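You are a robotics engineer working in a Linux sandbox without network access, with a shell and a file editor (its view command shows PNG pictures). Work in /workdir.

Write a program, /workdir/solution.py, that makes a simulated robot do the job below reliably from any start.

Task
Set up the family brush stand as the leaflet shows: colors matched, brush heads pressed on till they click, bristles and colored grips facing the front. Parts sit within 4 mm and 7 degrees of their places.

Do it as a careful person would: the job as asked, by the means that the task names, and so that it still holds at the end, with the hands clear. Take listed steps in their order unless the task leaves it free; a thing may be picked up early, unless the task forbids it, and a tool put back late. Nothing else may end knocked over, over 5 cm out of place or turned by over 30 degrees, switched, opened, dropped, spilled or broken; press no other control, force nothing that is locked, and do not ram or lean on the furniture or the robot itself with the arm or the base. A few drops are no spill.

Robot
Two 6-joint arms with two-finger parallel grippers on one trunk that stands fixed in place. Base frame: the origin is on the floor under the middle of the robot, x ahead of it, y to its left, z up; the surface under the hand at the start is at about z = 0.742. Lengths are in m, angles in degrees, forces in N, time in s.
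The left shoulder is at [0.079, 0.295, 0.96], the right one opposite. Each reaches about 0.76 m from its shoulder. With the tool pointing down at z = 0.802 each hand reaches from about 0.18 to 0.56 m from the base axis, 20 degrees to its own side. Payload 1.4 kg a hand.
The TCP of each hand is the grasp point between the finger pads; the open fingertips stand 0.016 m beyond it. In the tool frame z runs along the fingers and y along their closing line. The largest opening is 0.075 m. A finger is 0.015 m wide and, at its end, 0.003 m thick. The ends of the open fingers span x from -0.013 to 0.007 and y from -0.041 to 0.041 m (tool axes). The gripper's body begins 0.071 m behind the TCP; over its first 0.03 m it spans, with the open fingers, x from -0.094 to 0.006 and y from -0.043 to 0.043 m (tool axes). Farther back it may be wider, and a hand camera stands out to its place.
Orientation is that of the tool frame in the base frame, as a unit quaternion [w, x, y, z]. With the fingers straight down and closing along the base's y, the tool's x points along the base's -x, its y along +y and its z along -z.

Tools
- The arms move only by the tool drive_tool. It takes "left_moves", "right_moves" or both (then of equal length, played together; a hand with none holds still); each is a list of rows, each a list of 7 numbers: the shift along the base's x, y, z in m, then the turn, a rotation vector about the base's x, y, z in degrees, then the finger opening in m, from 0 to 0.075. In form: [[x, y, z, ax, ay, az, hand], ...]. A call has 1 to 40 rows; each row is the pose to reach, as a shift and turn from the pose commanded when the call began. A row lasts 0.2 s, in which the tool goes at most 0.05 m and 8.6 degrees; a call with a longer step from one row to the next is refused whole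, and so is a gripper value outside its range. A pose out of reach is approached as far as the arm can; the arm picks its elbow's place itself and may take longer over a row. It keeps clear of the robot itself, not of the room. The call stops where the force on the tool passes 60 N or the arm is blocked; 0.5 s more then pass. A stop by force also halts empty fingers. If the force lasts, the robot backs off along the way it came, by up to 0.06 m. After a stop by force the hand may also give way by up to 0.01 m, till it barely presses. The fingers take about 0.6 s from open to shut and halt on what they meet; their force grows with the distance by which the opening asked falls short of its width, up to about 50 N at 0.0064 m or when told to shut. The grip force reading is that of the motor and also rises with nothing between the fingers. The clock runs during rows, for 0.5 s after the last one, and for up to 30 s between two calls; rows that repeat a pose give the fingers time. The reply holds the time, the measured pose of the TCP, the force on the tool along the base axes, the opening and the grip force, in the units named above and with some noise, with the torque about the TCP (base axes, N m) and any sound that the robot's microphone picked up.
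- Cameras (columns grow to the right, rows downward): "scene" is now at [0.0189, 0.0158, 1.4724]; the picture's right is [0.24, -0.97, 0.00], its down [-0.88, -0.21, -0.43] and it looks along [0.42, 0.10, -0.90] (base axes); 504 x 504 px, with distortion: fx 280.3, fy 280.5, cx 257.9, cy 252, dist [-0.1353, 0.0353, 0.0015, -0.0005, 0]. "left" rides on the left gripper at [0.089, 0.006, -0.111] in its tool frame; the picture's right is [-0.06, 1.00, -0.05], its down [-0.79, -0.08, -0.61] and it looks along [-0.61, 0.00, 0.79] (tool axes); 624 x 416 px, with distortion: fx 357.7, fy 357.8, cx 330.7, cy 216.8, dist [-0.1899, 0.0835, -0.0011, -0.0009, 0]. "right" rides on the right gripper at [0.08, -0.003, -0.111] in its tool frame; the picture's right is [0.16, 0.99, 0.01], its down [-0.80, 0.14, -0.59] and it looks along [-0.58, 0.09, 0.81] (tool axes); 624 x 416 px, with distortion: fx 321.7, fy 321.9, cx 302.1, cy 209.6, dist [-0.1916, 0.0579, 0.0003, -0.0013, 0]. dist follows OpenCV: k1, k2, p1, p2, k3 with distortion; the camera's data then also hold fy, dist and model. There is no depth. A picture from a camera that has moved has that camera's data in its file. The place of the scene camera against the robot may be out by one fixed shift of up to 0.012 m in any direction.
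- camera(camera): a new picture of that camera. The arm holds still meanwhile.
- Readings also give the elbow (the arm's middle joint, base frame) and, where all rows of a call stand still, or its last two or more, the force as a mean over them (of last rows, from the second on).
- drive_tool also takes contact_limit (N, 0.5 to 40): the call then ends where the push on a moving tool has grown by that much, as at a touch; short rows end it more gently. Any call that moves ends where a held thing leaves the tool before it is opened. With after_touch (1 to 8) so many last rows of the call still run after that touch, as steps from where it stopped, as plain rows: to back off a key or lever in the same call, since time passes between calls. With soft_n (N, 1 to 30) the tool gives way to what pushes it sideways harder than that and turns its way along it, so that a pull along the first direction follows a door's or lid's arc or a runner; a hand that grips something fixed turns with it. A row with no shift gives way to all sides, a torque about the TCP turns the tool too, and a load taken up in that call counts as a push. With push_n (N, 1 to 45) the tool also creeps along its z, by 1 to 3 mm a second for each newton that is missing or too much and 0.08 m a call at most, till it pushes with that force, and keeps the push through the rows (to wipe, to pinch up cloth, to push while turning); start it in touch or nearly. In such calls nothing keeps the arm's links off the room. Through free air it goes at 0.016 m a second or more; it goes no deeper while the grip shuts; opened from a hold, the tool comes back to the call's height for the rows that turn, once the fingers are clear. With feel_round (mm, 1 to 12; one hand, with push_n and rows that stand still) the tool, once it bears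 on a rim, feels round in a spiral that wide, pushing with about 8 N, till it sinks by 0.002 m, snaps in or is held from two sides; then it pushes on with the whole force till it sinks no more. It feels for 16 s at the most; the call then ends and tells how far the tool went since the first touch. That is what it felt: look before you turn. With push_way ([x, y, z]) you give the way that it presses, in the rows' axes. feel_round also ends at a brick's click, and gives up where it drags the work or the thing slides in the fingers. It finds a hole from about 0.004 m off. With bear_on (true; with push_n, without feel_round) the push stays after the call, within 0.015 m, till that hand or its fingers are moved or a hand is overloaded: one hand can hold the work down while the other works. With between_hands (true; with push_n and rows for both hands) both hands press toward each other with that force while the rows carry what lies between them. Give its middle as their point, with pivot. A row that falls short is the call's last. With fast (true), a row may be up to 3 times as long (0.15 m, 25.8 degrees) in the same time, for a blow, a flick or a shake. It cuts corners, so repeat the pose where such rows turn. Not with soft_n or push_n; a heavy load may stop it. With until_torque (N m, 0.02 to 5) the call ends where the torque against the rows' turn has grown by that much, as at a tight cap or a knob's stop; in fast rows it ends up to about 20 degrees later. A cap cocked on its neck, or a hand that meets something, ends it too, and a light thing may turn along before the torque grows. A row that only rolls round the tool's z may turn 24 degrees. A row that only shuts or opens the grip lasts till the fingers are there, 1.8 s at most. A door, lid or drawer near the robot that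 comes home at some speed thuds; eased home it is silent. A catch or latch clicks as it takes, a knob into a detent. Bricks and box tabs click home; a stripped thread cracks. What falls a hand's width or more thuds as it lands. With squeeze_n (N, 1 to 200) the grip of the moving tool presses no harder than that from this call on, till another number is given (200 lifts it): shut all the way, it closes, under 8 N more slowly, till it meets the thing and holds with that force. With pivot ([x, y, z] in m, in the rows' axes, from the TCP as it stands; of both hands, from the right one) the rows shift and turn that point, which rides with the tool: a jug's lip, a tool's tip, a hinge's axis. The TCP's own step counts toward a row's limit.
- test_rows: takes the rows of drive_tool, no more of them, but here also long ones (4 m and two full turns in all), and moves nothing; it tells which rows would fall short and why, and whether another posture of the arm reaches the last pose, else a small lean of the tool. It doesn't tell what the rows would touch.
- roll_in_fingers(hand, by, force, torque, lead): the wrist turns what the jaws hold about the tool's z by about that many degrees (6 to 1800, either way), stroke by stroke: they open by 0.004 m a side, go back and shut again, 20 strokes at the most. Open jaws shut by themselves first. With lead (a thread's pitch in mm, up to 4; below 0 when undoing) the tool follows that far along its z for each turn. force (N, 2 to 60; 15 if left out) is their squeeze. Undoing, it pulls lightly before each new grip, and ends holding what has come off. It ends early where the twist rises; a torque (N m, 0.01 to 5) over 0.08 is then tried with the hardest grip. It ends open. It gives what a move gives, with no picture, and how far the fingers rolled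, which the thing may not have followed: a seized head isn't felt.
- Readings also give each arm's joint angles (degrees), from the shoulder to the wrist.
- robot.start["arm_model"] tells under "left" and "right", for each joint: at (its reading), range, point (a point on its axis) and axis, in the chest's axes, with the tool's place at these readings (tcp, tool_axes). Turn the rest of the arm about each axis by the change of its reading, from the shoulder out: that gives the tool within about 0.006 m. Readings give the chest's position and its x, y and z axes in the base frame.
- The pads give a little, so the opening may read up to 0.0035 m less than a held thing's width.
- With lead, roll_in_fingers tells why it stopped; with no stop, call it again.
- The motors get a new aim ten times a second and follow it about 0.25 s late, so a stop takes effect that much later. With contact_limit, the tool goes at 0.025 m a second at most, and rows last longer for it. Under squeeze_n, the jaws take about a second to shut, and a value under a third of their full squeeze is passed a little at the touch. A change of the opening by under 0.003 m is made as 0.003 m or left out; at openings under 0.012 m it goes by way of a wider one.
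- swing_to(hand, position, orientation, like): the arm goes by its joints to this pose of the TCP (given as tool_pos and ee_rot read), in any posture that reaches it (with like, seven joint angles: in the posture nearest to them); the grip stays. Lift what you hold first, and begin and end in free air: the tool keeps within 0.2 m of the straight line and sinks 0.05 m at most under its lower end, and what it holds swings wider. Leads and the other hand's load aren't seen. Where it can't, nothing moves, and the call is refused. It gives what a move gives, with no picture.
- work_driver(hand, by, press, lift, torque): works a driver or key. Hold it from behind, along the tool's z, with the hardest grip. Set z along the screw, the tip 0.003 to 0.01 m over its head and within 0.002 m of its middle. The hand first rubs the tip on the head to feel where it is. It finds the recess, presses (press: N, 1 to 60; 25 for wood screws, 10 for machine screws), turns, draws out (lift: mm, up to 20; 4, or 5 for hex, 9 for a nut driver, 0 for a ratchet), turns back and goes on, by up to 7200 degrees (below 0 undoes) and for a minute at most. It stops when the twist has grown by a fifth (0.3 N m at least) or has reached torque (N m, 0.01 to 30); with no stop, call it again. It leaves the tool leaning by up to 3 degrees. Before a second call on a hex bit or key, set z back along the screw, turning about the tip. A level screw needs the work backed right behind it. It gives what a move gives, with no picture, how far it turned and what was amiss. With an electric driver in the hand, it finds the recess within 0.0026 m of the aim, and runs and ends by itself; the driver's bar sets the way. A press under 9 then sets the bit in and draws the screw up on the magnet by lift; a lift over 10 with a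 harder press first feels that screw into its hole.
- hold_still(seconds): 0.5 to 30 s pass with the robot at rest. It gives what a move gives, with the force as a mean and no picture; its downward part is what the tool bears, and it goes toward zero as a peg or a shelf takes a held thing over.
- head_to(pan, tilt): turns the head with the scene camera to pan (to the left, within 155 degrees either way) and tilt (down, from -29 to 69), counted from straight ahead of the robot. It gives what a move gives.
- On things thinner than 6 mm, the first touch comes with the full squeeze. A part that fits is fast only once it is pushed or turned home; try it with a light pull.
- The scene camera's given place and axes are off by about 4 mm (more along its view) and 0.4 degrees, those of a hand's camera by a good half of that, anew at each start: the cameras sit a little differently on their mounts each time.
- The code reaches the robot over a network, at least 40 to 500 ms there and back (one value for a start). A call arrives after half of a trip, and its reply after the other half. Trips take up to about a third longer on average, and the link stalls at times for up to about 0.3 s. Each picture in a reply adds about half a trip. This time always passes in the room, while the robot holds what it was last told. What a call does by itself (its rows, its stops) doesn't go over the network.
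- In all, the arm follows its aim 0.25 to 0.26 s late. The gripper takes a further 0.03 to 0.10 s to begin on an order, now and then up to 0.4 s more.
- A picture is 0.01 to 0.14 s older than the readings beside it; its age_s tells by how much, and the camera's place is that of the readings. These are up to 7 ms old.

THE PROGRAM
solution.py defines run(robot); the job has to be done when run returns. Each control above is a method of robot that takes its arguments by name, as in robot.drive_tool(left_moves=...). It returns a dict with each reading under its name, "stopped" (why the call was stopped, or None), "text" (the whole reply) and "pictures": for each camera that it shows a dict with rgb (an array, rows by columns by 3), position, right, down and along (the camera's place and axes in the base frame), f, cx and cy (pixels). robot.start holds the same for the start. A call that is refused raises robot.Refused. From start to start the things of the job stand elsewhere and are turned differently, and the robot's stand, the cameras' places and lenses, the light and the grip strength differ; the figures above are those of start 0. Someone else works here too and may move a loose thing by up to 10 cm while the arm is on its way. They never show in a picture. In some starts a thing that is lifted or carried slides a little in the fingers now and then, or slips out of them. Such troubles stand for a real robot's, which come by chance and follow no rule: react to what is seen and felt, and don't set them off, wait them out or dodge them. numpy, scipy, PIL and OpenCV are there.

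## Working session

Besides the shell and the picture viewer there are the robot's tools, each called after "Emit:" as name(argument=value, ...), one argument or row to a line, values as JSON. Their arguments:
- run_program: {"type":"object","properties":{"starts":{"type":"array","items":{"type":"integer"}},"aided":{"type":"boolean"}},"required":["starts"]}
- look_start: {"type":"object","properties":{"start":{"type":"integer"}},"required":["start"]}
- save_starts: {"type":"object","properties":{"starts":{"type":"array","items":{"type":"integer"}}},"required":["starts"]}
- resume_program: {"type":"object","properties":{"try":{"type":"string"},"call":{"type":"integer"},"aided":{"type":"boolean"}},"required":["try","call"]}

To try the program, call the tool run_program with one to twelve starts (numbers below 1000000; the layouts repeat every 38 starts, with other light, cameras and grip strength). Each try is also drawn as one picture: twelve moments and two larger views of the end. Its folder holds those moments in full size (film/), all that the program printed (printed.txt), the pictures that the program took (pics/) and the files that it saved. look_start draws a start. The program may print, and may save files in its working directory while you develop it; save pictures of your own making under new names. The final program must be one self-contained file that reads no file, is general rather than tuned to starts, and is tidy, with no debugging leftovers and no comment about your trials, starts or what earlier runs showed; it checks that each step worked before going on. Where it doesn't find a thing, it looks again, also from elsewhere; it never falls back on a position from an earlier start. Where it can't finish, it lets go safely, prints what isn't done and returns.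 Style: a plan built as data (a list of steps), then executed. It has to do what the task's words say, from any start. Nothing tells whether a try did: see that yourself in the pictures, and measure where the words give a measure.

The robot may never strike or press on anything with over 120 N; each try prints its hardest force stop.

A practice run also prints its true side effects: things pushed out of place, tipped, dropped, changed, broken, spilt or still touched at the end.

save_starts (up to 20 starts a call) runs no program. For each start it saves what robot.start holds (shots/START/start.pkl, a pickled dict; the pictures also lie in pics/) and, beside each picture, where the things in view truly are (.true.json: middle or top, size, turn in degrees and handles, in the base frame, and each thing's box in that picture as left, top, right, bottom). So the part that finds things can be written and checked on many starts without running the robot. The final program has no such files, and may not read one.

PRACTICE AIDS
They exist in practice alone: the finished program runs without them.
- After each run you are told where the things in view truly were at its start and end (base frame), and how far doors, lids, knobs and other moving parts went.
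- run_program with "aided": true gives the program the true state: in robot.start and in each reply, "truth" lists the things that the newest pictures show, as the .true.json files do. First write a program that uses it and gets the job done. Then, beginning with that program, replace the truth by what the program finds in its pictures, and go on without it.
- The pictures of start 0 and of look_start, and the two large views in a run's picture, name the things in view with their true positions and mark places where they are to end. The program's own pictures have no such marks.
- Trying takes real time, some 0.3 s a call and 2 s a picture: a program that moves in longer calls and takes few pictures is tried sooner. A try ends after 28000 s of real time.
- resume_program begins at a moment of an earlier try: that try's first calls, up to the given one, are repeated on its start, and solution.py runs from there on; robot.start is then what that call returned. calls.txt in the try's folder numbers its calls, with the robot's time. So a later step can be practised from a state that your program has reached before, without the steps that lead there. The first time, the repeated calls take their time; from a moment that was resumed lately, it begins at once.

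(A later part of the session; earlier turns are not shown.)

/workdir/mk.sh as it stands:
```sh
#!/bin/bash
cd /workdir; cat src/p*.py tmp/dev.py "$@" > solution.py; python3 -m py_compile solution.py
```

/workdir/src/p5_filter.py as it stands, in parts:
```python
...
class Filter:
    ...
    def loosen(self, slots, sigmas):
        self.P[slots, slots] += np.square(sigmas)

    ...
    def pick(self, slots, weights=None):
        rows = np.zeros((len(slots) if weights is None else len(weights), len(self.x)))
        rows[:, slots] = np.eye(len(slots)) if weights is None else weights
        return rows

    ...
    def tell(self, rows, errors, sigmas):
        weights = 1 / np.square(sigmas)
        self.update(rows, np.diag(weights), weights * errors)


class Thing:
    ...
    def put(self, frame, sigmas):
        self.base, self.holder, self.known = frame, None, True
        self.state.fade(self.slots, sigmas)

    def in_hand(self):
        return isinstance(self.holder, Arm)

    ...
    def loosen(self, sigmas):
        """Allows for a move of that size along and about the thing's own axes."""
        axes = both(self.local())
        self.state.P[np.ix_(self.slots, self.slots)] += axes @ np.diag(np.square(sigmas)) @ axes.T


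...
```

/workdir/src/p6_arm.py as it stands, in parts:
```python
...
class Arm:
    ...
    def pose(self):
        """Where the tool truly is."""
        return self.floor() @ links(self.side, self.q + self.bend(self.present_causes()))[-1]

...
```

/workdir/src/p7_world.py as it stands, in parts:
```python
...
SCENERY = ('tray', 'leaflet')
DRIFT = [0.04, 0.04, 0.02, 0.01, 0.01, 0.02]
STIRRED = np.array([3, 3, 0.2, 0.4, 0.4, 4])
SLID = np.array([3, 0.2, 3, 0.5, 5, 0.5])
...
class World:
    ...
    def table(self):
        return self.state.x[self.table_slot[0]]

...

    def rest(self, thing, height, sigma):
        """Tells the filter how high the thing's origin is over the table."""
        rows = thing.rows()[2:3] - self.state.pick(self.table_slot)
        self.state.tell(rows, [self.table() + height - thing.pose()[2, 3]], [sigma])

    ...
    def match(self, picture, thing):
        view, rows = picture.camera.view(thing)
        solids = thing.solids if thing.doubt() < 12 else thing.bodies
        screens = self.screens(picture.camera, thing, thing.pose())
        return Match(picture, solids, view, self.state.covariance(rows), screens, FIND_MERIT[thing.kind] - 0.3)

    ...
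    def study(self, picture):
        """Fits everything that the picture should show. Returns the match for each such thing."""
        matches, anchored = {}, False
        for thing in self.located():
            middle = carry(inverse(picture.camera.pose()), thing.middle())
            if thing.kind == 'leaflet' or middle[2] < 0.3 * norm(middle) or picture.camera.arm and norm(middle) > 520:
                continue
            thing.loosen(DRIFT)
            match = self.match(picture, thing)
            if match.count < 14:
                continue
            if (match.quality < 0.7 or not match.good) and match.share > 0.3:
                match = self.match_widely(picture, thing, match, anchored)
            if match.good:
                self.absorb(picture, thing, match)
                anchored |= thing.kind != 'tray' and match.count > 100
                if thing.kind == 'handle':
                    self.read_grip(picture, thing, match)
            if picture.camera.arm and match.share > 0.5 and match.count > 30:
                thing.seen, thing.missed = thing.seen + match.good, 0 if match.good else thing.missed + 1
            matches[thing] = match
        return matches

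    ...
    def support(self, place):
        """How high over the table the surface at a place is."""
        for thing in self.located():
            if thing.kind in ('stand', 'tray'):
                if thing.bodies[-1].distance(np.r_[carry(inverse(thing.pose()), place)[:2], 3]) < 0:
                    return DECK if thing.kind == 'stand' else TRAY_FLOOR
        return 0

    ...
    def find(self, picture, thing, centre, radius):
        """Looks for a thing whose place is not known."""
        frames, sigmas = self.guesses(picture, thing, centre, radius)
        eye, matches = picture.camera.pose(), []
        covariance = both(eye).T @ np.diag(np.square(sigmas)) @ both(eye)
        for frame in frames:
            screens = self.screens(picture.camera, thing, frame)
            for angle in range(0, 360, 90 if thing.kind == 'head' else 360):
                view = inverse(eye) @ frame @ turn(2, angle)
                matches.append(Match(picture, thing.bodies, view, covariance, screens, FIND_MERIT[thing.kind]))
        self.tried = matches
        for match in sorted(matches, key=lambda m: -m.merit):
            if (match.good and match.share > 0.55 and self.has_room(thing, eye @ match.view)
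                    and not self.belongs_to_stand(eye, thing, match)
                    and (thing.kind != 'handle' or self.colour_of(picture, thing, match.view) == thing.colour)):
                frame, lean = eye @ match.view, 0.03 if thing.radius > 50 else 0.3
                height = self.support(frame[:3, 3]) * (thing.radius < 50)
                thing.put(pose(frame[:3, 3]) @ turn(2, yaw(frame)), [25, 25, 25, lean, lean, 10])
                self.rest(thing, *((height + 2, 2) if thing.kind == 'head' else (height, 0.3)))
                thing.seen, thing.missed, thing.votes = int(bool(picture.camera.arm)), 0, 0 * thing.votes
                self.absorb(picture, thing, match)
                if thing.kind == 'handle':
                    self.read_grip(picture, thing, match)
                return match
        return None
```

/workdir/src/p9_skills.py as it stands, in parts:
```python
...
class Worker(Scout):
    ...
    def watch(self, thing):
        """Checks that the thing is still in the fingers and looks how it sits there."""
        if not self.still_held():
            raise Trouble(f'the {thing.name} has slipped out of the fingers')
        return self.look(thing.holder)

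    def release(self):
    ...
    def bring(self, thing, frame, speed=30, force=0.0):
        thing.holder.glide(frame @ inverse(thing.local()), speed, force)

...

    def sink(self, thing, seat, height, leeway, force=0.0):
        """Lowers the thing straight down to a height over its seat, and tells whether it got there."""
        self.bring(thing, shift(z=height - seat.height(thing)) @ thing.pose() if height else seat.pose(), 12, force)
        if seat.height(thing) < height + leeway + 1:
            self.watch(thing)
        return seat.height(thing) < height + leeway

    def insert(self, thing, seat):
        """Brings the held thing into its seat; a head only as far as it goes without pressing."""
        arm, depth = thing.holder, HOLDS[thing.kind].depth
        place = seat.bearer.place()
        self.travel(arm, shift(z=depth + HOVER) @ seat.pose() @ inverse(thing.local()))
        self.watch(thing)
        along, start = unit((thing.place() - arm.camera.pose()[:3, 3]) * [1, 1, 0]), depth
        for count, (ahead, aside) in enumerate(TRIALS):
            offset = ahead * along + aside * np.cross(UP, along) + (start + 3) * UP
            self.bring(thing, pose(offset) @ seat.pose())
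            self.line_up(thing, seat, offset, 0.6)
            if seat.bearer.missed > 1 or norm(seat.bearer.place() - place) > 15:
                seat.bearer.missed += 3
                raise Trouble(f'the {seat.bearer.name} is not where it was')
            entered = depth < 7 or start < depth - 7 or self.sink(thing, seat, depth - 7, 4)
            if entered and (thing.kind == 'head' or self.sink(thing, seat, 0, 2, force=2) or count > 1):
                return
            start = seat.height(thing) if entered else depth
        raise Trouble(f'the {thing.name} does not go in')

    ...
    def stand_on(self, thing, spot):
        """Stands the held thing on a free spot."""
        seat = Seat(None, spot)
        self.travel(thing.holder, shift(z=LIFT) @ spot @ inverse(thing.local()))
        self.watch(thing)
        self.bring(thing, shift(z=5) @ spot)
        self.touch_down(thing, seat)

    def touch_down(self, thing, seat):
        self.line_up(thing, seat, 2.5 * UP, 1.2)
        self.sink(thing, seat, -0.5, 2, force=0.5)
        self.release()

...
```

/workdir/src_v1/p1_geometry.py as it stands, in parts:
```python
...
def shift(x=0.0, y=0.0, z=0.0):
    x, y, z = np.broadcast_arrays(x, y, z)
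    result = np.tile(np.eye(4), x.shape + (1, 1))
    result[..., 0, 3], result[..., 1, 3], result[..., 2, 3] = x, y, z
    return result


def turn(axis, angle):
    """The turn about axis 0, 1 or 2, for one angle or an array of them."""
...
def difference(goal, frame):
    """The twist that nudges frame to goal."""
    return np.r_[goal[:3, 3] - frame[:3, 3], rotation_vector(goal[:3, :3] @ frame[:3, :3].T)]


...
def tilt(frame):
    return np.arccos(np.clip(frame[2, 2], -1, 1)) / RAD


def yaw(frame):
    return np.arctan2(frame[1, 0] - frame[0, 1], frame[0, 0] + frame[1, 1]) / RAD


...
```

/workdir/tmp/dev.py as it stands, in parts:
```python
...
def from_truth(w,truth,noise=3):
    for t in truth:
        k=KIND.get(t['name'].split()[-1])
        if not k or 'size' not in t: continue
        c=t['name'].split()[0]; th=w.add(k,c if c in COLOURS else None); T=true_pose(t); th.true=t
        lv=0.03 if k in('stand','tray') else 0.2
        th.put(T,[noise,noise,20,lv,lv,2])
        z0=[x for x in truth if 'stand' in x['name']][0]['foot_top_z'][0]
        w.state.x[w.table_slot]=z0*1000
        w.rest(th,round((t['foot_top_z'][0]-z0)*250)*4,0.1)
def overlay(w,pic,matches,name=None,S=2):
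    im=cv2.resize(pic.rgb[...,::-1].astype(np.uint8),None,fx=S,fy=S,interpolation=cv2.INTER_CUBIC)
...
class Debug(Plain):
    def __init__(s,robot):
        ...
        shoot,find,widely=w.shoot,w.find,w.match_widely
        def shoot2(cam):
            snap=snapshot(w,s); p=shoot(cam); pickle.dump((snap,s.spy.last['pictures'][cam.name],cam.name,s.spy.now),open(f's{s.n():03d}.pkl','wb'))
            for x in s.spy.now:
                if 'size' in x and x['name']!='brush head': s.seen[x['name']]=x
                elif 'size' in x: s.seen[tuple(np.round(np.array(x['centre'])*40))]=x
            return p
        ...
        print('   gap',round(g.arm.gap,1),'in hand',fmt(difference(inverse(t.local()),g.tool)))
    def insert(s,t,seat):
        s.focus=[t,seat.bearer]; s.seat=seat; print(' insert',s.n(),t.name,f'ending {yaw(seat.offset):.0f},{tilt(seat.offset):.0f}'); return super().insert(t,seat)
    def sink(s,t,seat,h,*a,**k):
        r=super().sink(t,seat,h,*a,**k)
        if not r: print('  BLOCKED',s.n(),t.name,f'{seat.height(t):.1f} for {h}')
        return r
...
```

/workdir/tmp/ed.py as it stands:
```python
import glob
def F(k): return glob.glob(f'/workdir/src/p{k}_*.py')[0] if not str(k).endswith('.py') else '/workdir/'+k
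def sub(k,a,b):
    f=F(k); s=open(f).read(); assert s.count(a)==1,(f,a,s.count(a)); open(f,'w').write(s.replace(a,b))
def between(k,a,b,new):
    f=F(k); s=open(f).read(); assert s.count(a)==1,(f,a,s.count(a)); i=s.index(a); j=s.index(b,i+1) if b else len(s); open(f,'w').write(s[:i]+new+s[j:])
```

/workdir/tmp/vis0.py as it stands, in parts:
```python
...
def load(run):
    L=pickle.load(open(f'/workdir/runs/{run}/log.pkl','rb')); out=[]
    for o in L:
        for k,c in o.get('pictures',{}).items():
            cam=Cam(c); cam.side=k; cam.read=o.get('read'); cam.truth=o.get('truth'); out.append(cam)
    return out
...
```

View /workdir/tmp/a.png

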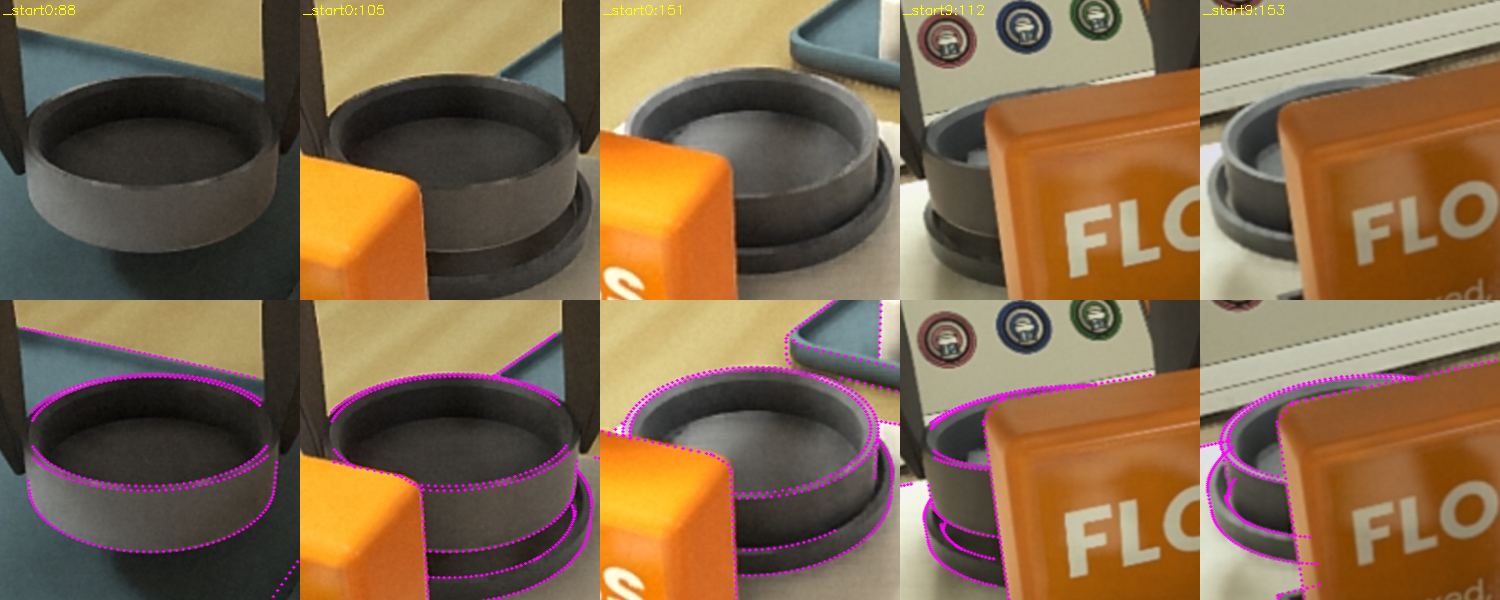

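```bash
cd /workdir/tmp; cat > e.py <<'E'
from ed import *
sub(7,"DRIFT = [0.04, 0.04, 0.02, 0.01, 0.01, 0.02]","DRIFT = [0.04, 0.04, 0, 0, 0, 0.02]\nCREEP = [0.06, 0.06, 0.06, 0.08, 0.08, 0.08]")
sub(7,"            thing.loosen(DRIFT)\n","            thing.loosen(CREEP if thing.in_hand() else DRIFT)\n")
sub(7,"STIRRED = np.array([3, 3, 0.2, 0.4, 0.4, 4])","STIRRED = np.array([3, 3, 0.1, 0.1, 0.1, 4])")
between(7,"    def rest(self","    def shoot",'''    def rest(self, thing):
        """Tells the filter that the thing stands upright on what is under it. A head may stand on a peg's foot."""
        frame, spread = thing.pose(), 2 if thing.kind == 'head' else 0
        height = self.table() + spread + (self.support(frame[:3, 3]) if thing.radius < 50 else 0)
        errors = difference(shift(*frame[:2, 3], height) @ turn(2, yaw(frame)), frame)[2:5]
        rows = thing.rows()[2:5] - self.state.pick(self.table_slot, np.eye(3)[:, :1])
        self.state.tell(rows, errors, [0.1 + spread, 0.1, 0.1] if thing.radius < 50 else [0.05, 0.02, 0.02])

''')
sub(7,'''                frame, lean = eye @ match.view, 0.03 if thing.radius > 50 else 0.3
                height = self.support(frame[:3, 3]) * (thing.radius < 50)
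                thing.put(pose(frame[:3, 3]) @ turn(2, yaw(frame)), [25, 25, 25, lean, lean, 10])
                self.rest(thing, *((height + 2, 2) if thing.kind == 'head' else (height, 0.3)))
''','''                thing.put(eye @ match.view, [25, 25, 25, 10, 10, 10])
                self.rest(thing)
''')
between(9,"    def sink(self","    def insert",'''    def sink(self, thing, seat, height, leeway, forces):
        """Lowers the thing straight down to a height over its seat, and tells whether it got there."""
        for force in forces:
            self.bring(thing, shift(z=height - seat.height(thing)) @ thing.pose() if height else seat.pose(), 12, force)
            if seat.height(thing) < height + leeway + 1:
                self.watch(thing)
            if seat.height(thing) < height + leeway:
                return True
        return False

''')
sub(9,"self.sink(thing, seat, depth - 7, 4)","self.sink(thing, seat, depth - 7, 4, (0.3, 3))")
sub(9,"self.sink(thing, seat, 0, 2, force=2)","self.sink(thing, seat, 0, 2.8, (2, 5))")
sub(9,"self.sink(thing, seat, -0.5, 2, force=0.5)","self.sink(thing, seat, -0.5, 2.5, (0.7, 2))")
sub(9,'''        self.bring(thing, shift(z=5) @ spot)
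        self.touch_down(thing, seat)
''','''        self.bring(thing, shift(z=5) @ spot)
        self.touch_down(thing, seat)
''')
sub(9,'''(0.7, 2))
        self.release()
''','''(0.7, 2))
        self.release()
        if abs(seat.height(thing)) < 3 and tilt(thing.pose()) < 4:
            self.world.rest(thing)
''')
sub('tmp/dev.py',"        w.rest(th,round((t['foot_top_z'][0]-z0)*250)*4,0.1)\n","        w.rest(th)\n")
E
python3 e.py && cd .. && ./mk.sh && echo ok
```

```text
ok
```

Emit:
run_program(
  starts=[0,9,2,3,13,26],
  aided=true,
)

```text
start 0: the program ran to its end; ended at 1390 s after 627 calls; force stops 0; side effects: none; picture: runs/024_start0/film.png
truly, at the start (base frame, m): family brush stand middle [0.48, 0.104, 0.763], turned -88.0 degrees; pink toothbrush handle middle [0.41, 0.433, 0.83], turned 68.0 degrees; pink ring middle [0.416, -0.157, 0.75], turned 30.0 degrees; blue toothbrush handle middle [0.417, 0.373, 0.83], turned 4.0 degrees; blue ring middle [0.455, -0.221, 0.75], turned 125.0 degrees; green toothbrush handle middle [0.423, 0.314, 0.83], turned 24.0 degrees; green ring middle [0.41, -0.222, 0.75], turned -144.0 degrees; floss box middle [0.35, 0.494, 0.765], turned -61.0 degrees; gray drip saucer middle [0.332, -0.185, 0.753], turned -151.0 degrees; yellow rinsing cup middle [0.312, 0.346, 0.786], turned 98.0 degrees; brush head middle [0.478, -0.116, 0.783], turned -92.0 degrees; brush head middle [0.476, -0.174, 0.783], turned -89.0 degrees; brush head middle [0.469, -0.257, 0.783], turned -103.0 degrees; handle tray middle [0.352, 0.366, 0.75], turned -84.0 degrees; brush head tray middle [0.399, -0.187, 0.754], turned -98.0 degrees; toothbrush leaflet middle [0.739, 0.13, 0.874], turned -80.0 degrees
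truly, at the end (base frame, m): family brush stand middle [0.48, 0.104, 0.763], turned -88.0 degrees; pink toothbrush handle middle [0.443, 0.558, 0.758], turned -47.0 degrees; pink ring middle [0.416, -0.157, 0.75], turned 30.0 degrees; blue toothbrush handle middle [0.478, 0.164, 0.85], turned -87.0 degrees; blue ring middle [0.455, -0.221, 0.75], turned 125.0 degrees; green toothbrush handle middle [0.48, 0.113, 0.85], turned -87.0 degrees; green ring middle [0.41, -0.222, 0.75], turned -144.0 degrees; floss box middle [0.482, 0.064, 0.789], turned -87.0 degrees; gray drip saucer middle [0.484, 0.001, 0.773], turned -155.0 degrees; yellow rinsing cup middle [0.484, 0.003, 0.81], turned 44.0 degrees; brush head middle [0.478, -0.116, 0.783], turned -92.0 degrees; brush head middle [0.476, -0.174, 0.783], turned -89.0 degrees; brush head middle [0.469, -0.257, 0.783], turned -103.0 degrees; handle tray middle [0.352, 0.366, 0.75], turned -84.0 degrees; brush head tray middle [0.399, -0.187, 0.754], turned -98.0 degrees; blue pajama top middle [0.517, 0.641, 0.771], its own corners (two of the hem, then the upper outer ends) [[0.54, 0.654, 0.754], [0.516, 0.659, 0.743], [0.445, 0.72, 0.743], [0.556, 0.546, 0.757]], the middle of its top edge [0.469, 0.616, 0.743], 22% lying open

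start 9: the program ran to its end; ended at 915 s after 500 calls; force stops 0; side effects: none; picture: runs/024_start9/film.png
truly, at the start (base frame, m): family brush stand middle [0.478, 0.051, 0.77], turned -9.0 degrees; pink toothbrush handle middle [0.505, 0.259, 0.837], turned 162.0 degrees; pink ring middle [0.457, -0.344, 0.753], turned 143.0 degrees; blue toothbrush handle middle [0.505, 0.319, 0.837], turned 41.0 degrees; blue ring middle [0.431, -0.169, 0.757], turned 94.0 degrees; green toothbrush handle middle [0.505, 0.379, 0.837], turned -46.0 degrees; green ring middle [0.364, -0.26, 0.757], turned -159.0 degrees; floss box middle [0.418, 0.39, 0.776], turned -110.0 degrees; gray drip saucer middle [0.339, -0.213, 0.761], turned -173.0 degrees; yellow rinsing cup middle [0.415, 0.27, 0.793], turned 70.0 degrees; brush head middle [0.483, -0.155, 0.794], turned -96.0 degrees; brush head middle [0.477, -0.215, 0.794], turned -96.0 degrees; brush head middle [0.471, -0.276, 0.794], turned -45.0 degrees; handle tray middle [0.44, 0.319, 0.757], turned -90.0 degrees; brush head tray middle [0.414, -0.208, 0.761], turned -96.0 degrees
truly, at the end (base frame, m): family brush stand middle [0.478, 0.051, 0.77], turned -9.0 degrees; pink toothbrush handle middle [0.367, 0.069, 0.857], turned -7.0 degrees; pink ring middle [0.368, 0.069, 0.915], turned -167.0 degrees; blue toothbrush handle middle [0.419, 0.061, 0.857], turned -11.0 degrees; blue ring middle [0.419, 0.061, 0.915], turned 105.0 degrees; green toothbrush handle middle [0.469, 0.053, 0.857], turned -9.0 degrees; green ring middle [0.47, 0.053, 0.915], turned -124.0 degrees; floss box middle [0.518, 0.045, 0.796], turned 170.0 degrees; gray drip saucer middle [0.58, 0.035, 0.781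], turned -136.0 degrees; yellow rinsing cup middle [0.578, 0.036, 0.817], turned 53.0 degrees; brush head middle [0.469, 0.051, 0.956], turned -6.0 degrees; brush head middle [0.419, 0.059, 0.956], turned -9.0 degrees; brush head middle [0.367, 0.067, 0.956], turned -14.0 degrees; handle tray middle [0.439, 0.32, 0.757], turned -90.0 degrees; brush head tray middle [0.416, -0.207, 0.761], turned -95.0 degrees

start 2: the program ran to its end; ended at 1252 s after 668 calls; force stops 0; side effects: none; picture: runs/024_start2/film.png
truly, at the start (base frame, m): family brush stand middle [0.498, 0.17, 0.761], turned -8.0 degrees; pink toothbrush handle middle [0.497, 0.281, 0.828], turned 111.0 degrees; pink ring middle [0.346, -0.332, 0.744], turned 26.0 degrees; blue toothbrush handle middle [0.518, 0.399, 0.828], turned -121.0 degrees; blue ring middle [0.375, -0.129, 0.748], turned -12.0 degrees; green toothbrush handle middle [0.507, 0.34, 0.828], turned 75.0 degrees; green ring middle [0.402, -0.343, 0.744], turned 107.0 degrees; floss box middle [0.431, 0.407, 0.767], turned -98.0 degrees; gray drip saucer middle [0.296, -0.227, 0.751], turned 167.0 degrees; yellow rinsing cup middle [0.386, 0.322, 0.784], turned 47.0 degrees; brush head middle [0.433, -0.158, 0.784], turned -154.0 degrees; brush head middle [0.424, -0.217, 0.784], turned -152.0 degrees; brush head middle [0.384, -0.275, 0.78], turned -117.0 degrees; brush head tray middle [0.36, -0.208, 0.752], turned -99.0 degrees; handle tray middle [0.443, 0.352, 0.748], turned -100.0 degrees
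truly, at the end (base frame, m): family brush stand middle [0.498, 0.17, 0.761], turned -8.0 degrees; pink toothbrush handle middle [0.388, 0.184, 0.848], turned -8.0 degrees; pink ring middle [0.307, -0.379, 0.744], turned 159.0 degrees; blue toothbrush handle middle [0.438, 0.178, 0.848], turned -5.0 degrees; blue ring middle [0.4, -0.172, 0.748], turned -68.0 degrees; green toothbrush handle middle [0.49, 0.171, 0.848], turned -9.0 degrees; green ring middle [0.49, 0.172, 0.906], turned 113.0 degrees; floss box middle [0.537, 0.164, 0.787], turned 172.0 degrees; gray drip saucer middle [0.601, 0.156, 0.771], turned -142.0 degrees; yellow rinsing cup middle [0.599, 0.157, 0.808], turned 21.0 degrees; brush head middle [0.407, -0.218, 0.784], turned 128.0 degrees; brush head middle [0.361, -0.256, 0.784], turned 131.0 degrees; brush head middle [0.313, -0.273, 0.751], turned -134.0 degrees; handle tray middle [0.442, 0.352, 0.748], turned -100.0 degrees; brush head tray middle [0.318, -0.207, 0.752], turned -140.0 degrees

start 3: the program ran to its end; ended at 850 s after 514 calls; force stops 0; side effects: none; picture: runs/024_start3/film.png
truly, at the start (base frame, m): family brush stand middle [0.538, -0.041, 0.752], turned 13.0 degrees; pink toothbrush handle middle [0.552, 0.27, 0.819], turned 0.0 degrees; pink ring middle [0.463, -0.34, 0.739], turned 26.0 degrees; blue toothbrush handle middle [0.544, 0.21, 0.819], turned -4.0 degrees; blue ring middle [0.454, -0.282, 0.739], turned -74.0 degrees; green toothbrush handle middle [0.536, 0.151, 0.819], turned -12.0 degrees; green ring middle [0.363, -0.445, 0.735], turned 25.0 degrees; floss box middle [0.427, 0.259, 0.758], turned 87.0 degrees; gray drip saucer middle [0.363, -0.366, 0.742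], turned -54.0 degrees; yellow rinsing cup middle [0.452, 0.162, 0.775], turned -145.0 degrees; brush head middle [0.533, -0.264, 0.772], turned -96.0 degrees; brush head middle [0.496, -0.325, 0.772], turned -80.0 degrees; brush head middle [0.517, -0.392, 0.772], turned -93.0 degrees; brush head tray middle [0.447, -0.334, 0.743], turned -98.0 degrees; handle tray middle [0.48, 0.219, 0.739], turned -98.0 degrees
truly, at the end (base frame, m): family brush stand middle [0.537, -0.041, 0.752], turned 13.0 degrees; pink toothbrush handle middle [0.428, -0.067, 0.839], turned 13.0 degrees; pink ring middle [0.428, -0.067, 0.897], turned 25.0 degrees; blue toothbrush handle middle [0.478, -0.055, 0.839], turned 14.0 degrees; blue ring middle [0.478, -0.055, 0.897], turned -26.0 degrees; green toothbrush handle middle [0.53, -0.043, 0.839], turned 14.0 degrees; floss box middle [0.577, -0.032, 0.778], turned -167.0 degrees; gray drip saucer middle [0.639, -0.017, 0.762], turned -9.0 degrees; yellow rinsing cup middle [0.638, -0.017, 0.799], turned -170.0 degrees; brush head middle [0.531, -0.045, 0.938], turned 13.0 degrees; brush head middle [0.479, -0.056, 0.938], turned 13.0 degrees; brush head middle [0.428, -0.068, 0.938], turned 11.0 degrees; brush head tray middle [0.45, -0.334, 0.743], turned -98.0 degrees; handle tray middle [0.47, 0.212, 0.739], turned -100.0 degrees

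start 13: the program ran to its end; ended at 153 s after 76 calls; force stops 0; side effects: none; picture: runs/024_start13/film.png
truly, at the start (base frame, m): family brush stand middle [0.557, 0.024, 0.754], turned -135.0 degrees; pink toothbrush handle middle [0.551, 0.32, 0.821], turned -30.0 degrees; pink ring middle [0.485, -0.33, 0.741], turned 23.0 degrees; blue toothbrush handle middle [0.539, 0.378, 0.821], turned -150.0 degrees; blue ring middle [0.461, -0.223, 0.741], turned -54.0 degrees; green toothbrush handle middle [0.564, 0.261, 0.821], turned -74.0 degrees; green ring middle [0.447, -0.324, 0.741], turned 110.0 degrees; floss box middle [0.462, 0.345, 0.76], turned 15.0 degrees; gray drip saucer middle [0.55, -0.403, 0.741], turned -93.0 degrees; yellow rinsing cup middle [0.451, 0.274, 0.778], turned -27.0 degrees; brush head middle [0.556, -0.179, 0.774], turned -86.0 degrees; brush head middle [0.54, -0.258, 0.778], turned -86.0 degrees; brush head middle [0.544, -0.318, 0.778], turned -86.0 degrees; handle tray middle [0.488, 0.306, 0.741], turned -78.0 degrees; brush head tray middle [0.476, -0.263, 0.745], turned -86.0 degrees
truly, at the end (base frame, m): family brush stand middle [0.557, 0.024, 0.754], turned -135.0 degrees; pink toothbrush handle middle [0.551, 0.32, 0.821], turned -30.0 degrees; pink ring middle [0.485, -0.33, 0.741], turned 23.0 degrees; blue toothbrush handle middle [0.539, 0.378, 0.821], turned -150.0 degrees; blue ring middle [0.461, -0.223, 0.741], turned -54.0 degrees; green toothbrush handle middle [0.564, 0.261, 0.821], turned -74.0 degrees; green ring middle [0.447, -0.324, 0.741], turned 110.0 degrees; gray drip saucer middle [0.55, -0.403, 0.741], turned -93.0 degrees; yellow rinsing cup middle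 [0.451, 0.274, 0.778], turned -27.0 degrees; brush head middle [0.556, -0.179, 0.774], turned -86.0 degrees; brush head middle [0.54, -0.258, 0.778], turned -86.0 degrees; brush head middle [0.544, -0.318, 0.778], turned -86.0 degrees; brush head tray middle [0.476, -0.263, 0.745], turned -86.0 degrees

start 26: the program ran to its end; ended at 482 s after 269 calls; force stops 0; side effects: none; picture: runs/024_start26/film.png
truly, at the start (base frame, m): family brush stand middle [0.471, 0.021, 0.762], turned -30.0 degrees; pink toothbrush handle middle [0.494, 0.364, 0.829], turned 5.0 degrees; pink ring middle [0.42, -0.278, 0.749], turned -135.0 degrees; blue toothbrush handle middle [0.482, 0.306, 0.829], turned 62.0 degrees; blue ring middle [0.396, -0.213, 0.749], turned -99.0 degrees; green toothbrush handle middle [0.47, 0.247, 0.829], turned 10.0 degrees; green ring middle [0.347, -0.371, 0.745], turned 153.0 degrees; floss box middle [0.418, 0.329, 0.768], turned -37.0 degrees; gray drip saucer middle [0.342, -0.265, 0.752], turned -44.0 degrees; yellow rinsing cup middle [0.352, 0.287, 0.785], turned -79.0 degrees; brush head middle [0.48, -0.2, 0.786], turned -89.0 degrees; brush head middle [0.481, -0.26, 0.786], turned -89.0 degrees; brush head middle [0.481, -0.32, 0.786], turned -89.0 degrees; brush head tray middle [0.417, -0.261, 0.753], turned -89.0 degrees; handle tray middle [0.418, 0.319, 0.749], turned -102.0 degrees
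truly, at the end (base frame, m): family brush stand middle [0.471, 0.021, 0.762], turned -31.0 degrees; pink toothbrush handle middle [0.374, 0.079, 0.849], turned -30.0 degrees; pink ring middle [0.42, -0.278, 0.749], turned -135.0 degrees; blue toothbrush handle middle [0.419, 0.052, 0.849], turned -31.0 degrees; blue ring middle [0.396, -0.213, 0.749], turned -99.0 degrees; green toothbrush handle middle [0.464, 0.026, 0.849], turned -30.0 degrees; green ring middle [0.347, -0.371, 0.745], turned 153.0 degrees; floss box middle [0.506, 0.0, 0.788], turned 149.0 degrees; gray drip saucer middle [0.561, -0.031, 0.772], turned -55.0 degrees; yellow rinsing cup middle [0.56, -0.029, 0.809], turned -97.0 degrees; brush head middle [0.48, -0.2, 0.786], turned -89.0 degrees; brush head middle [0.481, -0.26, 0.786], turned -89.0 degrees; brush head middle [0.481, -0.32, 0.786], turned -89.0 degrees; handle tray middle [0.416, 0.318, 0.749], turned -101.0 degrees; brush head tray middle [0.417, -0.261, 0.753], turned -89.0 degrees; blue pajama top middle [0.598, 0.571, 0.77], its own corners (two of the hem, then the upper outer ends) [[0.622, 0.582, 0.753], [0.599, 0.59, 0.742], [0.532, 0.655, 0.742], [0.631, 0.473, 0.756]], the middle of its top edge [0.548, 0.55, 0.742], 22% lying open
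```

```bash
cd /workdir; for d in runs/024_*; do echo == $d $(ls -l --time-style=full-iso $d | grep ' film$' | awk '{print $7}'); grep -hE 'TROUBLE|BLOCKED|DONE.*head|##|Stopped|Error|twist|stand_on' $d/out.txt | cut -c1-150; done
```

```text
== runs/024_start0 08:51:12.748506515
 twist 160 green handle 3.2
   ## stopped 230 stopped in row 6 (left hand): the held thing left the tool; the commanded pose is now the measured one
TROUBLE 231 the left arm was stopped: stopped in row 6 (left hand): the held thing left the tool; the commanded pose is now the measured one ['work_on
TROUBLE 318 the pink handle is nowhere to be seen ['work_on', 'relocate', 'search_everywhere']
TROUBLE 395 the pink handle is nowhere to be seen ['work_on', 'relocate', 'search_everywhere']
TROUBLE 472 the pink handle is nowhere to be seen ['work_on', 'relocate', 'search_everywhere']
TROUBLE 549 the pink handle is nowhere to be seen ['work_on', 'relocate', 'search_everywhere']
TROUBLE 626 the pink handle is nowhere to be seen ['work_on', 'relocate', 'search_everywhere']
Stopped because the pink handle is nowhere to be seen. Not done: handles into their sockets, grips to the front; rings onto their handles; heads press
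== runs/024_start13 08:31:34.772463461
Stopped because row 6 steps farther than a row can; nothing moved. Not done: find the stand and the parts; floss into its slot; saucer into its circle
== runs/024_start2 08:51:31.760507210
 twist 295 pink handle -45.2
  BLOCKED 370 green ring 5.7 for 0
  BLOCKED 400 green ring 4.6 for 0
TROUBLE 437 the fingers missed the blue ring ['work_on', 'advance', 'grasp', 'grasp']
TROUBLE 449 the blue ring is not where it was ['work_on', 'advance', 'grasp', 'grasp', 'confirm']
TROUBLE 470 the fingers missed the blue ring ['work_on', 'advance', 'grasp', 'grasp']
TROUBLE 499 the fingers missed the blue ring ['work_on', 'advance', 'grasp', 'grasp']
TROUBLE 591 the head is nowhere to be seen ['work_on', 'relocate', 'search_everywhere']
TROUBLE 667 the head is nowhere to be seen ['work_on', 'relocate', 'search_everywhere']
Stopped because the head is nowhere to be seen. Not done: rings onto their handles; heads pressed on, bristles to the front; hands clear
== runs/024_start26 08:38:07.352477810
 stand_on 43 floss [384.1 -48.5 742.5]
TROUBLE 268 neither hand can bring the green ring to its place ['work_on', 'advance', 'plan_carry']
TROUBLE 268 neither hand can bring the green ring to its place ['work_on', 'advance', 'plan_carry']
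TROUBLE 268 neither hand can bring the green ring to its place ['work_on', 'advance', 'plan_carry']
TROUBLE 268 neither hand can bring the green ring to its place ['work_on', 'advance', 'plan_carry']
TROUBLE 268 neither hand can bring the green ring to its place ['work_on', 'advance', 'plan_carry']
TROUBLE 268 neither hand can bring the green ring to its place ['work_on', 'advance', 'plan_carry']
Stopped because neither hand can bring the green ring to its place. Not done: rings onto their handles; heads pressed on, bristles to the front; hands
== runs/024_start3 08:47:18.928497970
TROUBLE 102 the cup is not where it was ['work_on', 'advance', 'grasp', 'grasp', 'confirm']
   ## 432 heard: snap
DONE 438 725s head est[0.0 -0.1 -0.0 -0.0 -0.0 -0.7] true[0.7 0.5 0.0 -1.0] tilt 0,0
   ## 472 heard: snap
DONE 478 787s head est[-0.0 0.0 0.1 -0.0 -0.0 -0.4] true[0.7 0.5 0.0 -1.0] tilt 1,0
   ## 507 heard: snap
DONE 513 844s head est[-0.1 -0.2 -0.1 0.0 0.0 -0.7] true[-0.3 0.5 0.0 -2.0] tilt 1,0
== runs/024_start9 08:50:42.312505403
   ## 408 heard: snap
DONE 414 764s head est[0.1 -0.0 -0.0 -0.0 0.0 -0.1] true[0.2 -0.5 0.0 3.0] tilt 0,0
   ## 450 heard: snap
DONE 456 837s head est[0.1 -0.0 -0.0 -0.0 -0.0 -0.7] true[0.2 -0.5 0.0 2.0] tilt 0,0
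   ## 493 heard: snap
DONE 499 910s head est[0.0 -0.1 0.0 -0.0 0.0 -1.6] true[0.4 -0.5 0.0 -7.0] tilt 0,0
```

```bash
cd /workdir/runs; grep -B14 -A6 'stopped 230' 024_start0/out.txt | cut -c1-220; sed -n '226,234p' 024_start0/calls.txt | cut -c1-200; python3 - <<'E'
import pickle
L=pickle.load(open('024_start0/calls.pkl','rb'))
for n in (226,228,230,231): print(n,L[n][0],{k:v for k,v in L[n][1].items() if 'moves' not in k},len(L[n][1].get('left_moves',[]))); print('\n'.join(l for l in L[n][2]['text'].splitlines() if not l.startswith(('right','chest','head','truth')))[:900])
L=pickle.load(open('024_start13/calls.pkl','rb'))
print(L[-1][0],L[-1][1]);print(L[-1][2]['text'][:1200])
E
cat 024_start13/out.txt | cut -c1-200; tail -3 024_start13/calls.txt | cut -c1-900
```

```text
    206 l stand(218,0.90,1.43,1) bluehandle(237,0.89,1.16,0) [-9.8 1.0 6.3 -0.3] [-8.9 1.2 5.5 0.5] est[-0.3 -0.3 10.8 -0.1 0.0 -0.7] true[0.1 0.0 10.0 0.0] tilt 0,0
    208 l stand(247,0.94,1.34,2) pinkring!(31,0.65,1.05,0) bluehandle(225,0.88,1.17,0) [-9.1 -0.3 6.2 -0.7] [-8.9 1.2 5.5 0.5] est[0.2 -0.6 0.8 -0.1 0.1 -0.2] true[0.1 1.0 0.0 1.0] tilt 0,0
    212 l stand(185,0.95,1.50,0) bluehandle(249,0.84,1.01,0) [-9.9 1.3 6.1 -0.8] [-8.8 1.3 5.5 0.4] est[0.3 -0.3 0.6 -0.3 -0.6 -0.3] true[0.1 0.0 0.0 1.0] tilt 0,0
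  inspect blue handle doubt 0.5
    214 l bluehandle(269,0.55,1.14,1) [-9.6 1.3 5.4 -0.8] 
DONE 214 395s blue handle est[-0.1 0.1 -0.0 0.0 -0.1 -0.3] true[0.1 0.0 0.0 1.0] tilt 0,0
 grasp 214 pink handle left pitch 30 z 103 q [-14.6 18.7 113.6 32.0 118.2 64.2] doubt 0.5
    216 l pinkhandle(219,0.88,1.53,4) [-11.0 1.4 5.4 -0.1] 
    218 l pinkhandle(257,0.89,1.49,1) [-11.0 1.4 5.4 -0.1] 
    220 l pinkhandle(273,0.85,1.33,2) [-11.1 1.4 5.4 -0.2] 
    227 l pinkhandle(210,0.92,1.59,1) [-12.1 1.8 5.3 0.2] 
   gap 26.6 in hand [-0.0 0.1 0.2 -0.5 0.8 -0.1]
    229 l pinkhandle(246,0.84,1.61,1) [-10.8 0.9 5.8 0.3] 
 insert 229 pink handle ending 0,0
   ## stopped 230 stopped in row 6 (left hand): the held thing left the tool; the commanded pose is now the measured one
TROUBLE 231 the left arm was stopped: stopped in row 6 (left hand): the held thing left the tool; the commanded pose is now the measured one ['work_on', 'advance', 'insert', 'insert', 'travel', 'go', 'follow', 'send']
    235 l pinkhandle!(219,0.20,0.06,5) [-35.9 -151.1 123.3 96.6] [-8.9 1.3 5.5 0.5] est[-66.8 185.3 26.7 4.8 6.1 137.0] true[-33.1 342.1 -29.0 41.0] tilt 88,0
  inspect pink handle doubt 1.1
    237 l pinkhandle!(233,0.18,-0.04,6) [-35.9 -151.1 123.3 96.6] 
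  inspect pink handle doubt 3.2
    239 l pinkhandle!(164,0.16,0.07,15) [-35.9 -151.1 123.3 96.6] 
226 418.3 s drive_tool
227 418.6 s camera
228 421.5 s drive_tool
229 421.8 s camera
230 424.8 s drive_tool
231 425.8 s swing_to
232 426.9 s drive_tool
233 428.6 s drive_tool
234 432.8 s drive_tool
226 drive_tool {'squeeze_n': 30} 2
time_s: 418.3
left_tool_pos: [0.4095, 0.438, 0.8543]
left_ee_rot: [0.219, -0.631, 0.727, 0.158]
left_force: [0.3, 0.0, 0.4]
left_mean force: [0.17, -0.16, -0.14]
left_ft_torque: [0.0, 0.0, -0.01]
left_finger_gap: 0.0266
left_finger_force: 29.2
left_joint angles: [-15.3, 18.6, 0.0, 113.6, 31.7, 117.2, 62.7]
left_elbow: [0.1601, 0.327, 1.21]
left joints allow a turn about the tool's z of: [190.0, -50.0]
228 drive_tool {} 9
time_s: 421.5
left_tool_pos: [0.4071, 0.4367, 0.8832]
left_ee_rot: [0.214, -0.631, 0.729, 0.16]
left_force: [-1.1, -0.2, -3.0]
left_mean force: [-0.39, 0.27, -2.0]
left_ft_torque: [0.0, -0.01, -0.03]
left_finger_gap: 0.0266
left_finger_force: 29.4
left_joint angles: [-15.2, 15.8, 0.0, 109.9, 38.7, 117.2, 62.7]
left_elbow: [0.1489, 0.3239, 1.214]
left joints allow a turn about the tool's z of: [190.0, -50.0]
230 drive_tool {} 40
time_s: 424.8
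left_tool_pos: [0.4199, 0.4093, 0.8992]
left_ee_rot: [0.188, -0.508, 0.831, 0.129]
left_force: [-1.9, 0.1, -0.2]
left_ft_torque: [0.01, -0.04, 0.02]
left_finger_gap: 0.0
left_finger_force: 32.8
left_joint angles: [-12.5, 16.4, 0.0, 104.6, 42.5, 110.9, 47.4]
left_elbow: [0.1519, 0.32, 1.2131]
left joints allow a turn about the tool's z of: [170.0, -70.0]
stopped in row 6 (left hand): the held thing left the tool; the commanded pose is now the measured one
231 swing_to {'hand': 'left', 'position': [0.4199, 0.4093, 0.8992], 'orientation': [0.18819428520664494, -0.5081393131410257, 0.8305126481655172, 0.12894219903982765], 'like': [-12.5, 16.4, 0.0, 104.6, 42.5, 110.9, 47.4]} 0
time_s: 425.8
left_tool_pos: [0.4198, 0.4098, 0.8995]
left_ee_rot: [0.189, -0.508, 0.83, 0.13]
left_force: [0.8, -0.3, -0.2]
left_ft_torque: [-0.01, 0.01, -0.02]
left_finger_gap: 0.0
left_finger_force: 33.2
left_joint angles: [-12.5, 16.3, 0.0, 104.6, 42.5, 111.0, 47.3]
left_elbow: [0.1519, 0.32, 1.2131]
camera {'camera': 'left'}
taken
   found 4 leaflet 2.10 [767.2 -6.6 740.6] -
   found 4 stand 2.15 [559.6 28.8 739.9] [2.6 4.8 6.9 -0.0]
   found 4 tray 1.69 [478.5 -257.3 740.3] [2.5 5.7 -1.1 -0.1]
   found 4 tray 1.61 [489.9 308.9 740.6] [1.9 2.9 3.2 -0.1]
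    6 l  
    8 l  
   found 8 cup 1.98 [453.6 274.0 742.8] [2.6 0.1 5.1 0.0]
   found 8 floss 2.07 [465.1 345.7 743.0] [3.1 0.7 6.0 -0.0]
   found 8 pink handle 1.92 [556.5 319.4 742.7] [5.5 -0.6 5.7 -0.2]
   found 8 blue handle 1.74 [543.0 378.9 742.7] [4.0 0.8 5.7 -3.1]
   found 8 green handle 1.87 [566.8 260.2 742.5] [2.8 -0.7 5.5 -0.4]
    10 l  
    12 l  
    14 l  
    16 l  
    19 r  
    21 r  
   found 21 saucer 1.85 [553.2 -405.5 737.7] [3.2 -2.5 4.2 0.0]
   found 21 green ring 2.63 [449.9 -326.0 741.5] [2.9 -2.0 4.6 0.0]
   found 21 head 2.16 [552.3 -320.3 743.2] [6.8 -2.4 2.0 -1.0]
   found 21 head 1.75 [548.0 -259.6 743.2] [6.5 -1.7 2.0 -0.7]
    23 r  
    25 r  
    27 r saucer!(136,0.40,1.22,9) 
   found 27 pink ring 2.33 [491.2 -333.9 740.3] [6.2 -3.9 3.4 0.0]
    29 r pinkring!(35,0.83,0.77,2) 
   found 29 head 1.74 [564.1 -180.4 740.7] [6.6 -1.5 3.4 -5.9]
    31 r  
    34 l  
    36 l  
    38 l  
    40 l  
    42 l  
    44 l  
    47 r  
    49 r  
    51 r  
    53 r  
    55 r  
    57 r  
    60 l  
    62 l  
    64 l  
    66 l  
    68 l  
    70 l  
    72 l  
    74 l  
Stopped because row 6 steps farther than a row can; nothing moved. Not done: find the stand and the parts; floss into its slot; saucer into its circle; cup onto the saucer; handles into their sockets,
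The hands may not be clear, because row 6 steps farther than a row can; nothing moved.
72 150.6 s camera
73 152.2 s drive_tool
74 152.3 s camera
```

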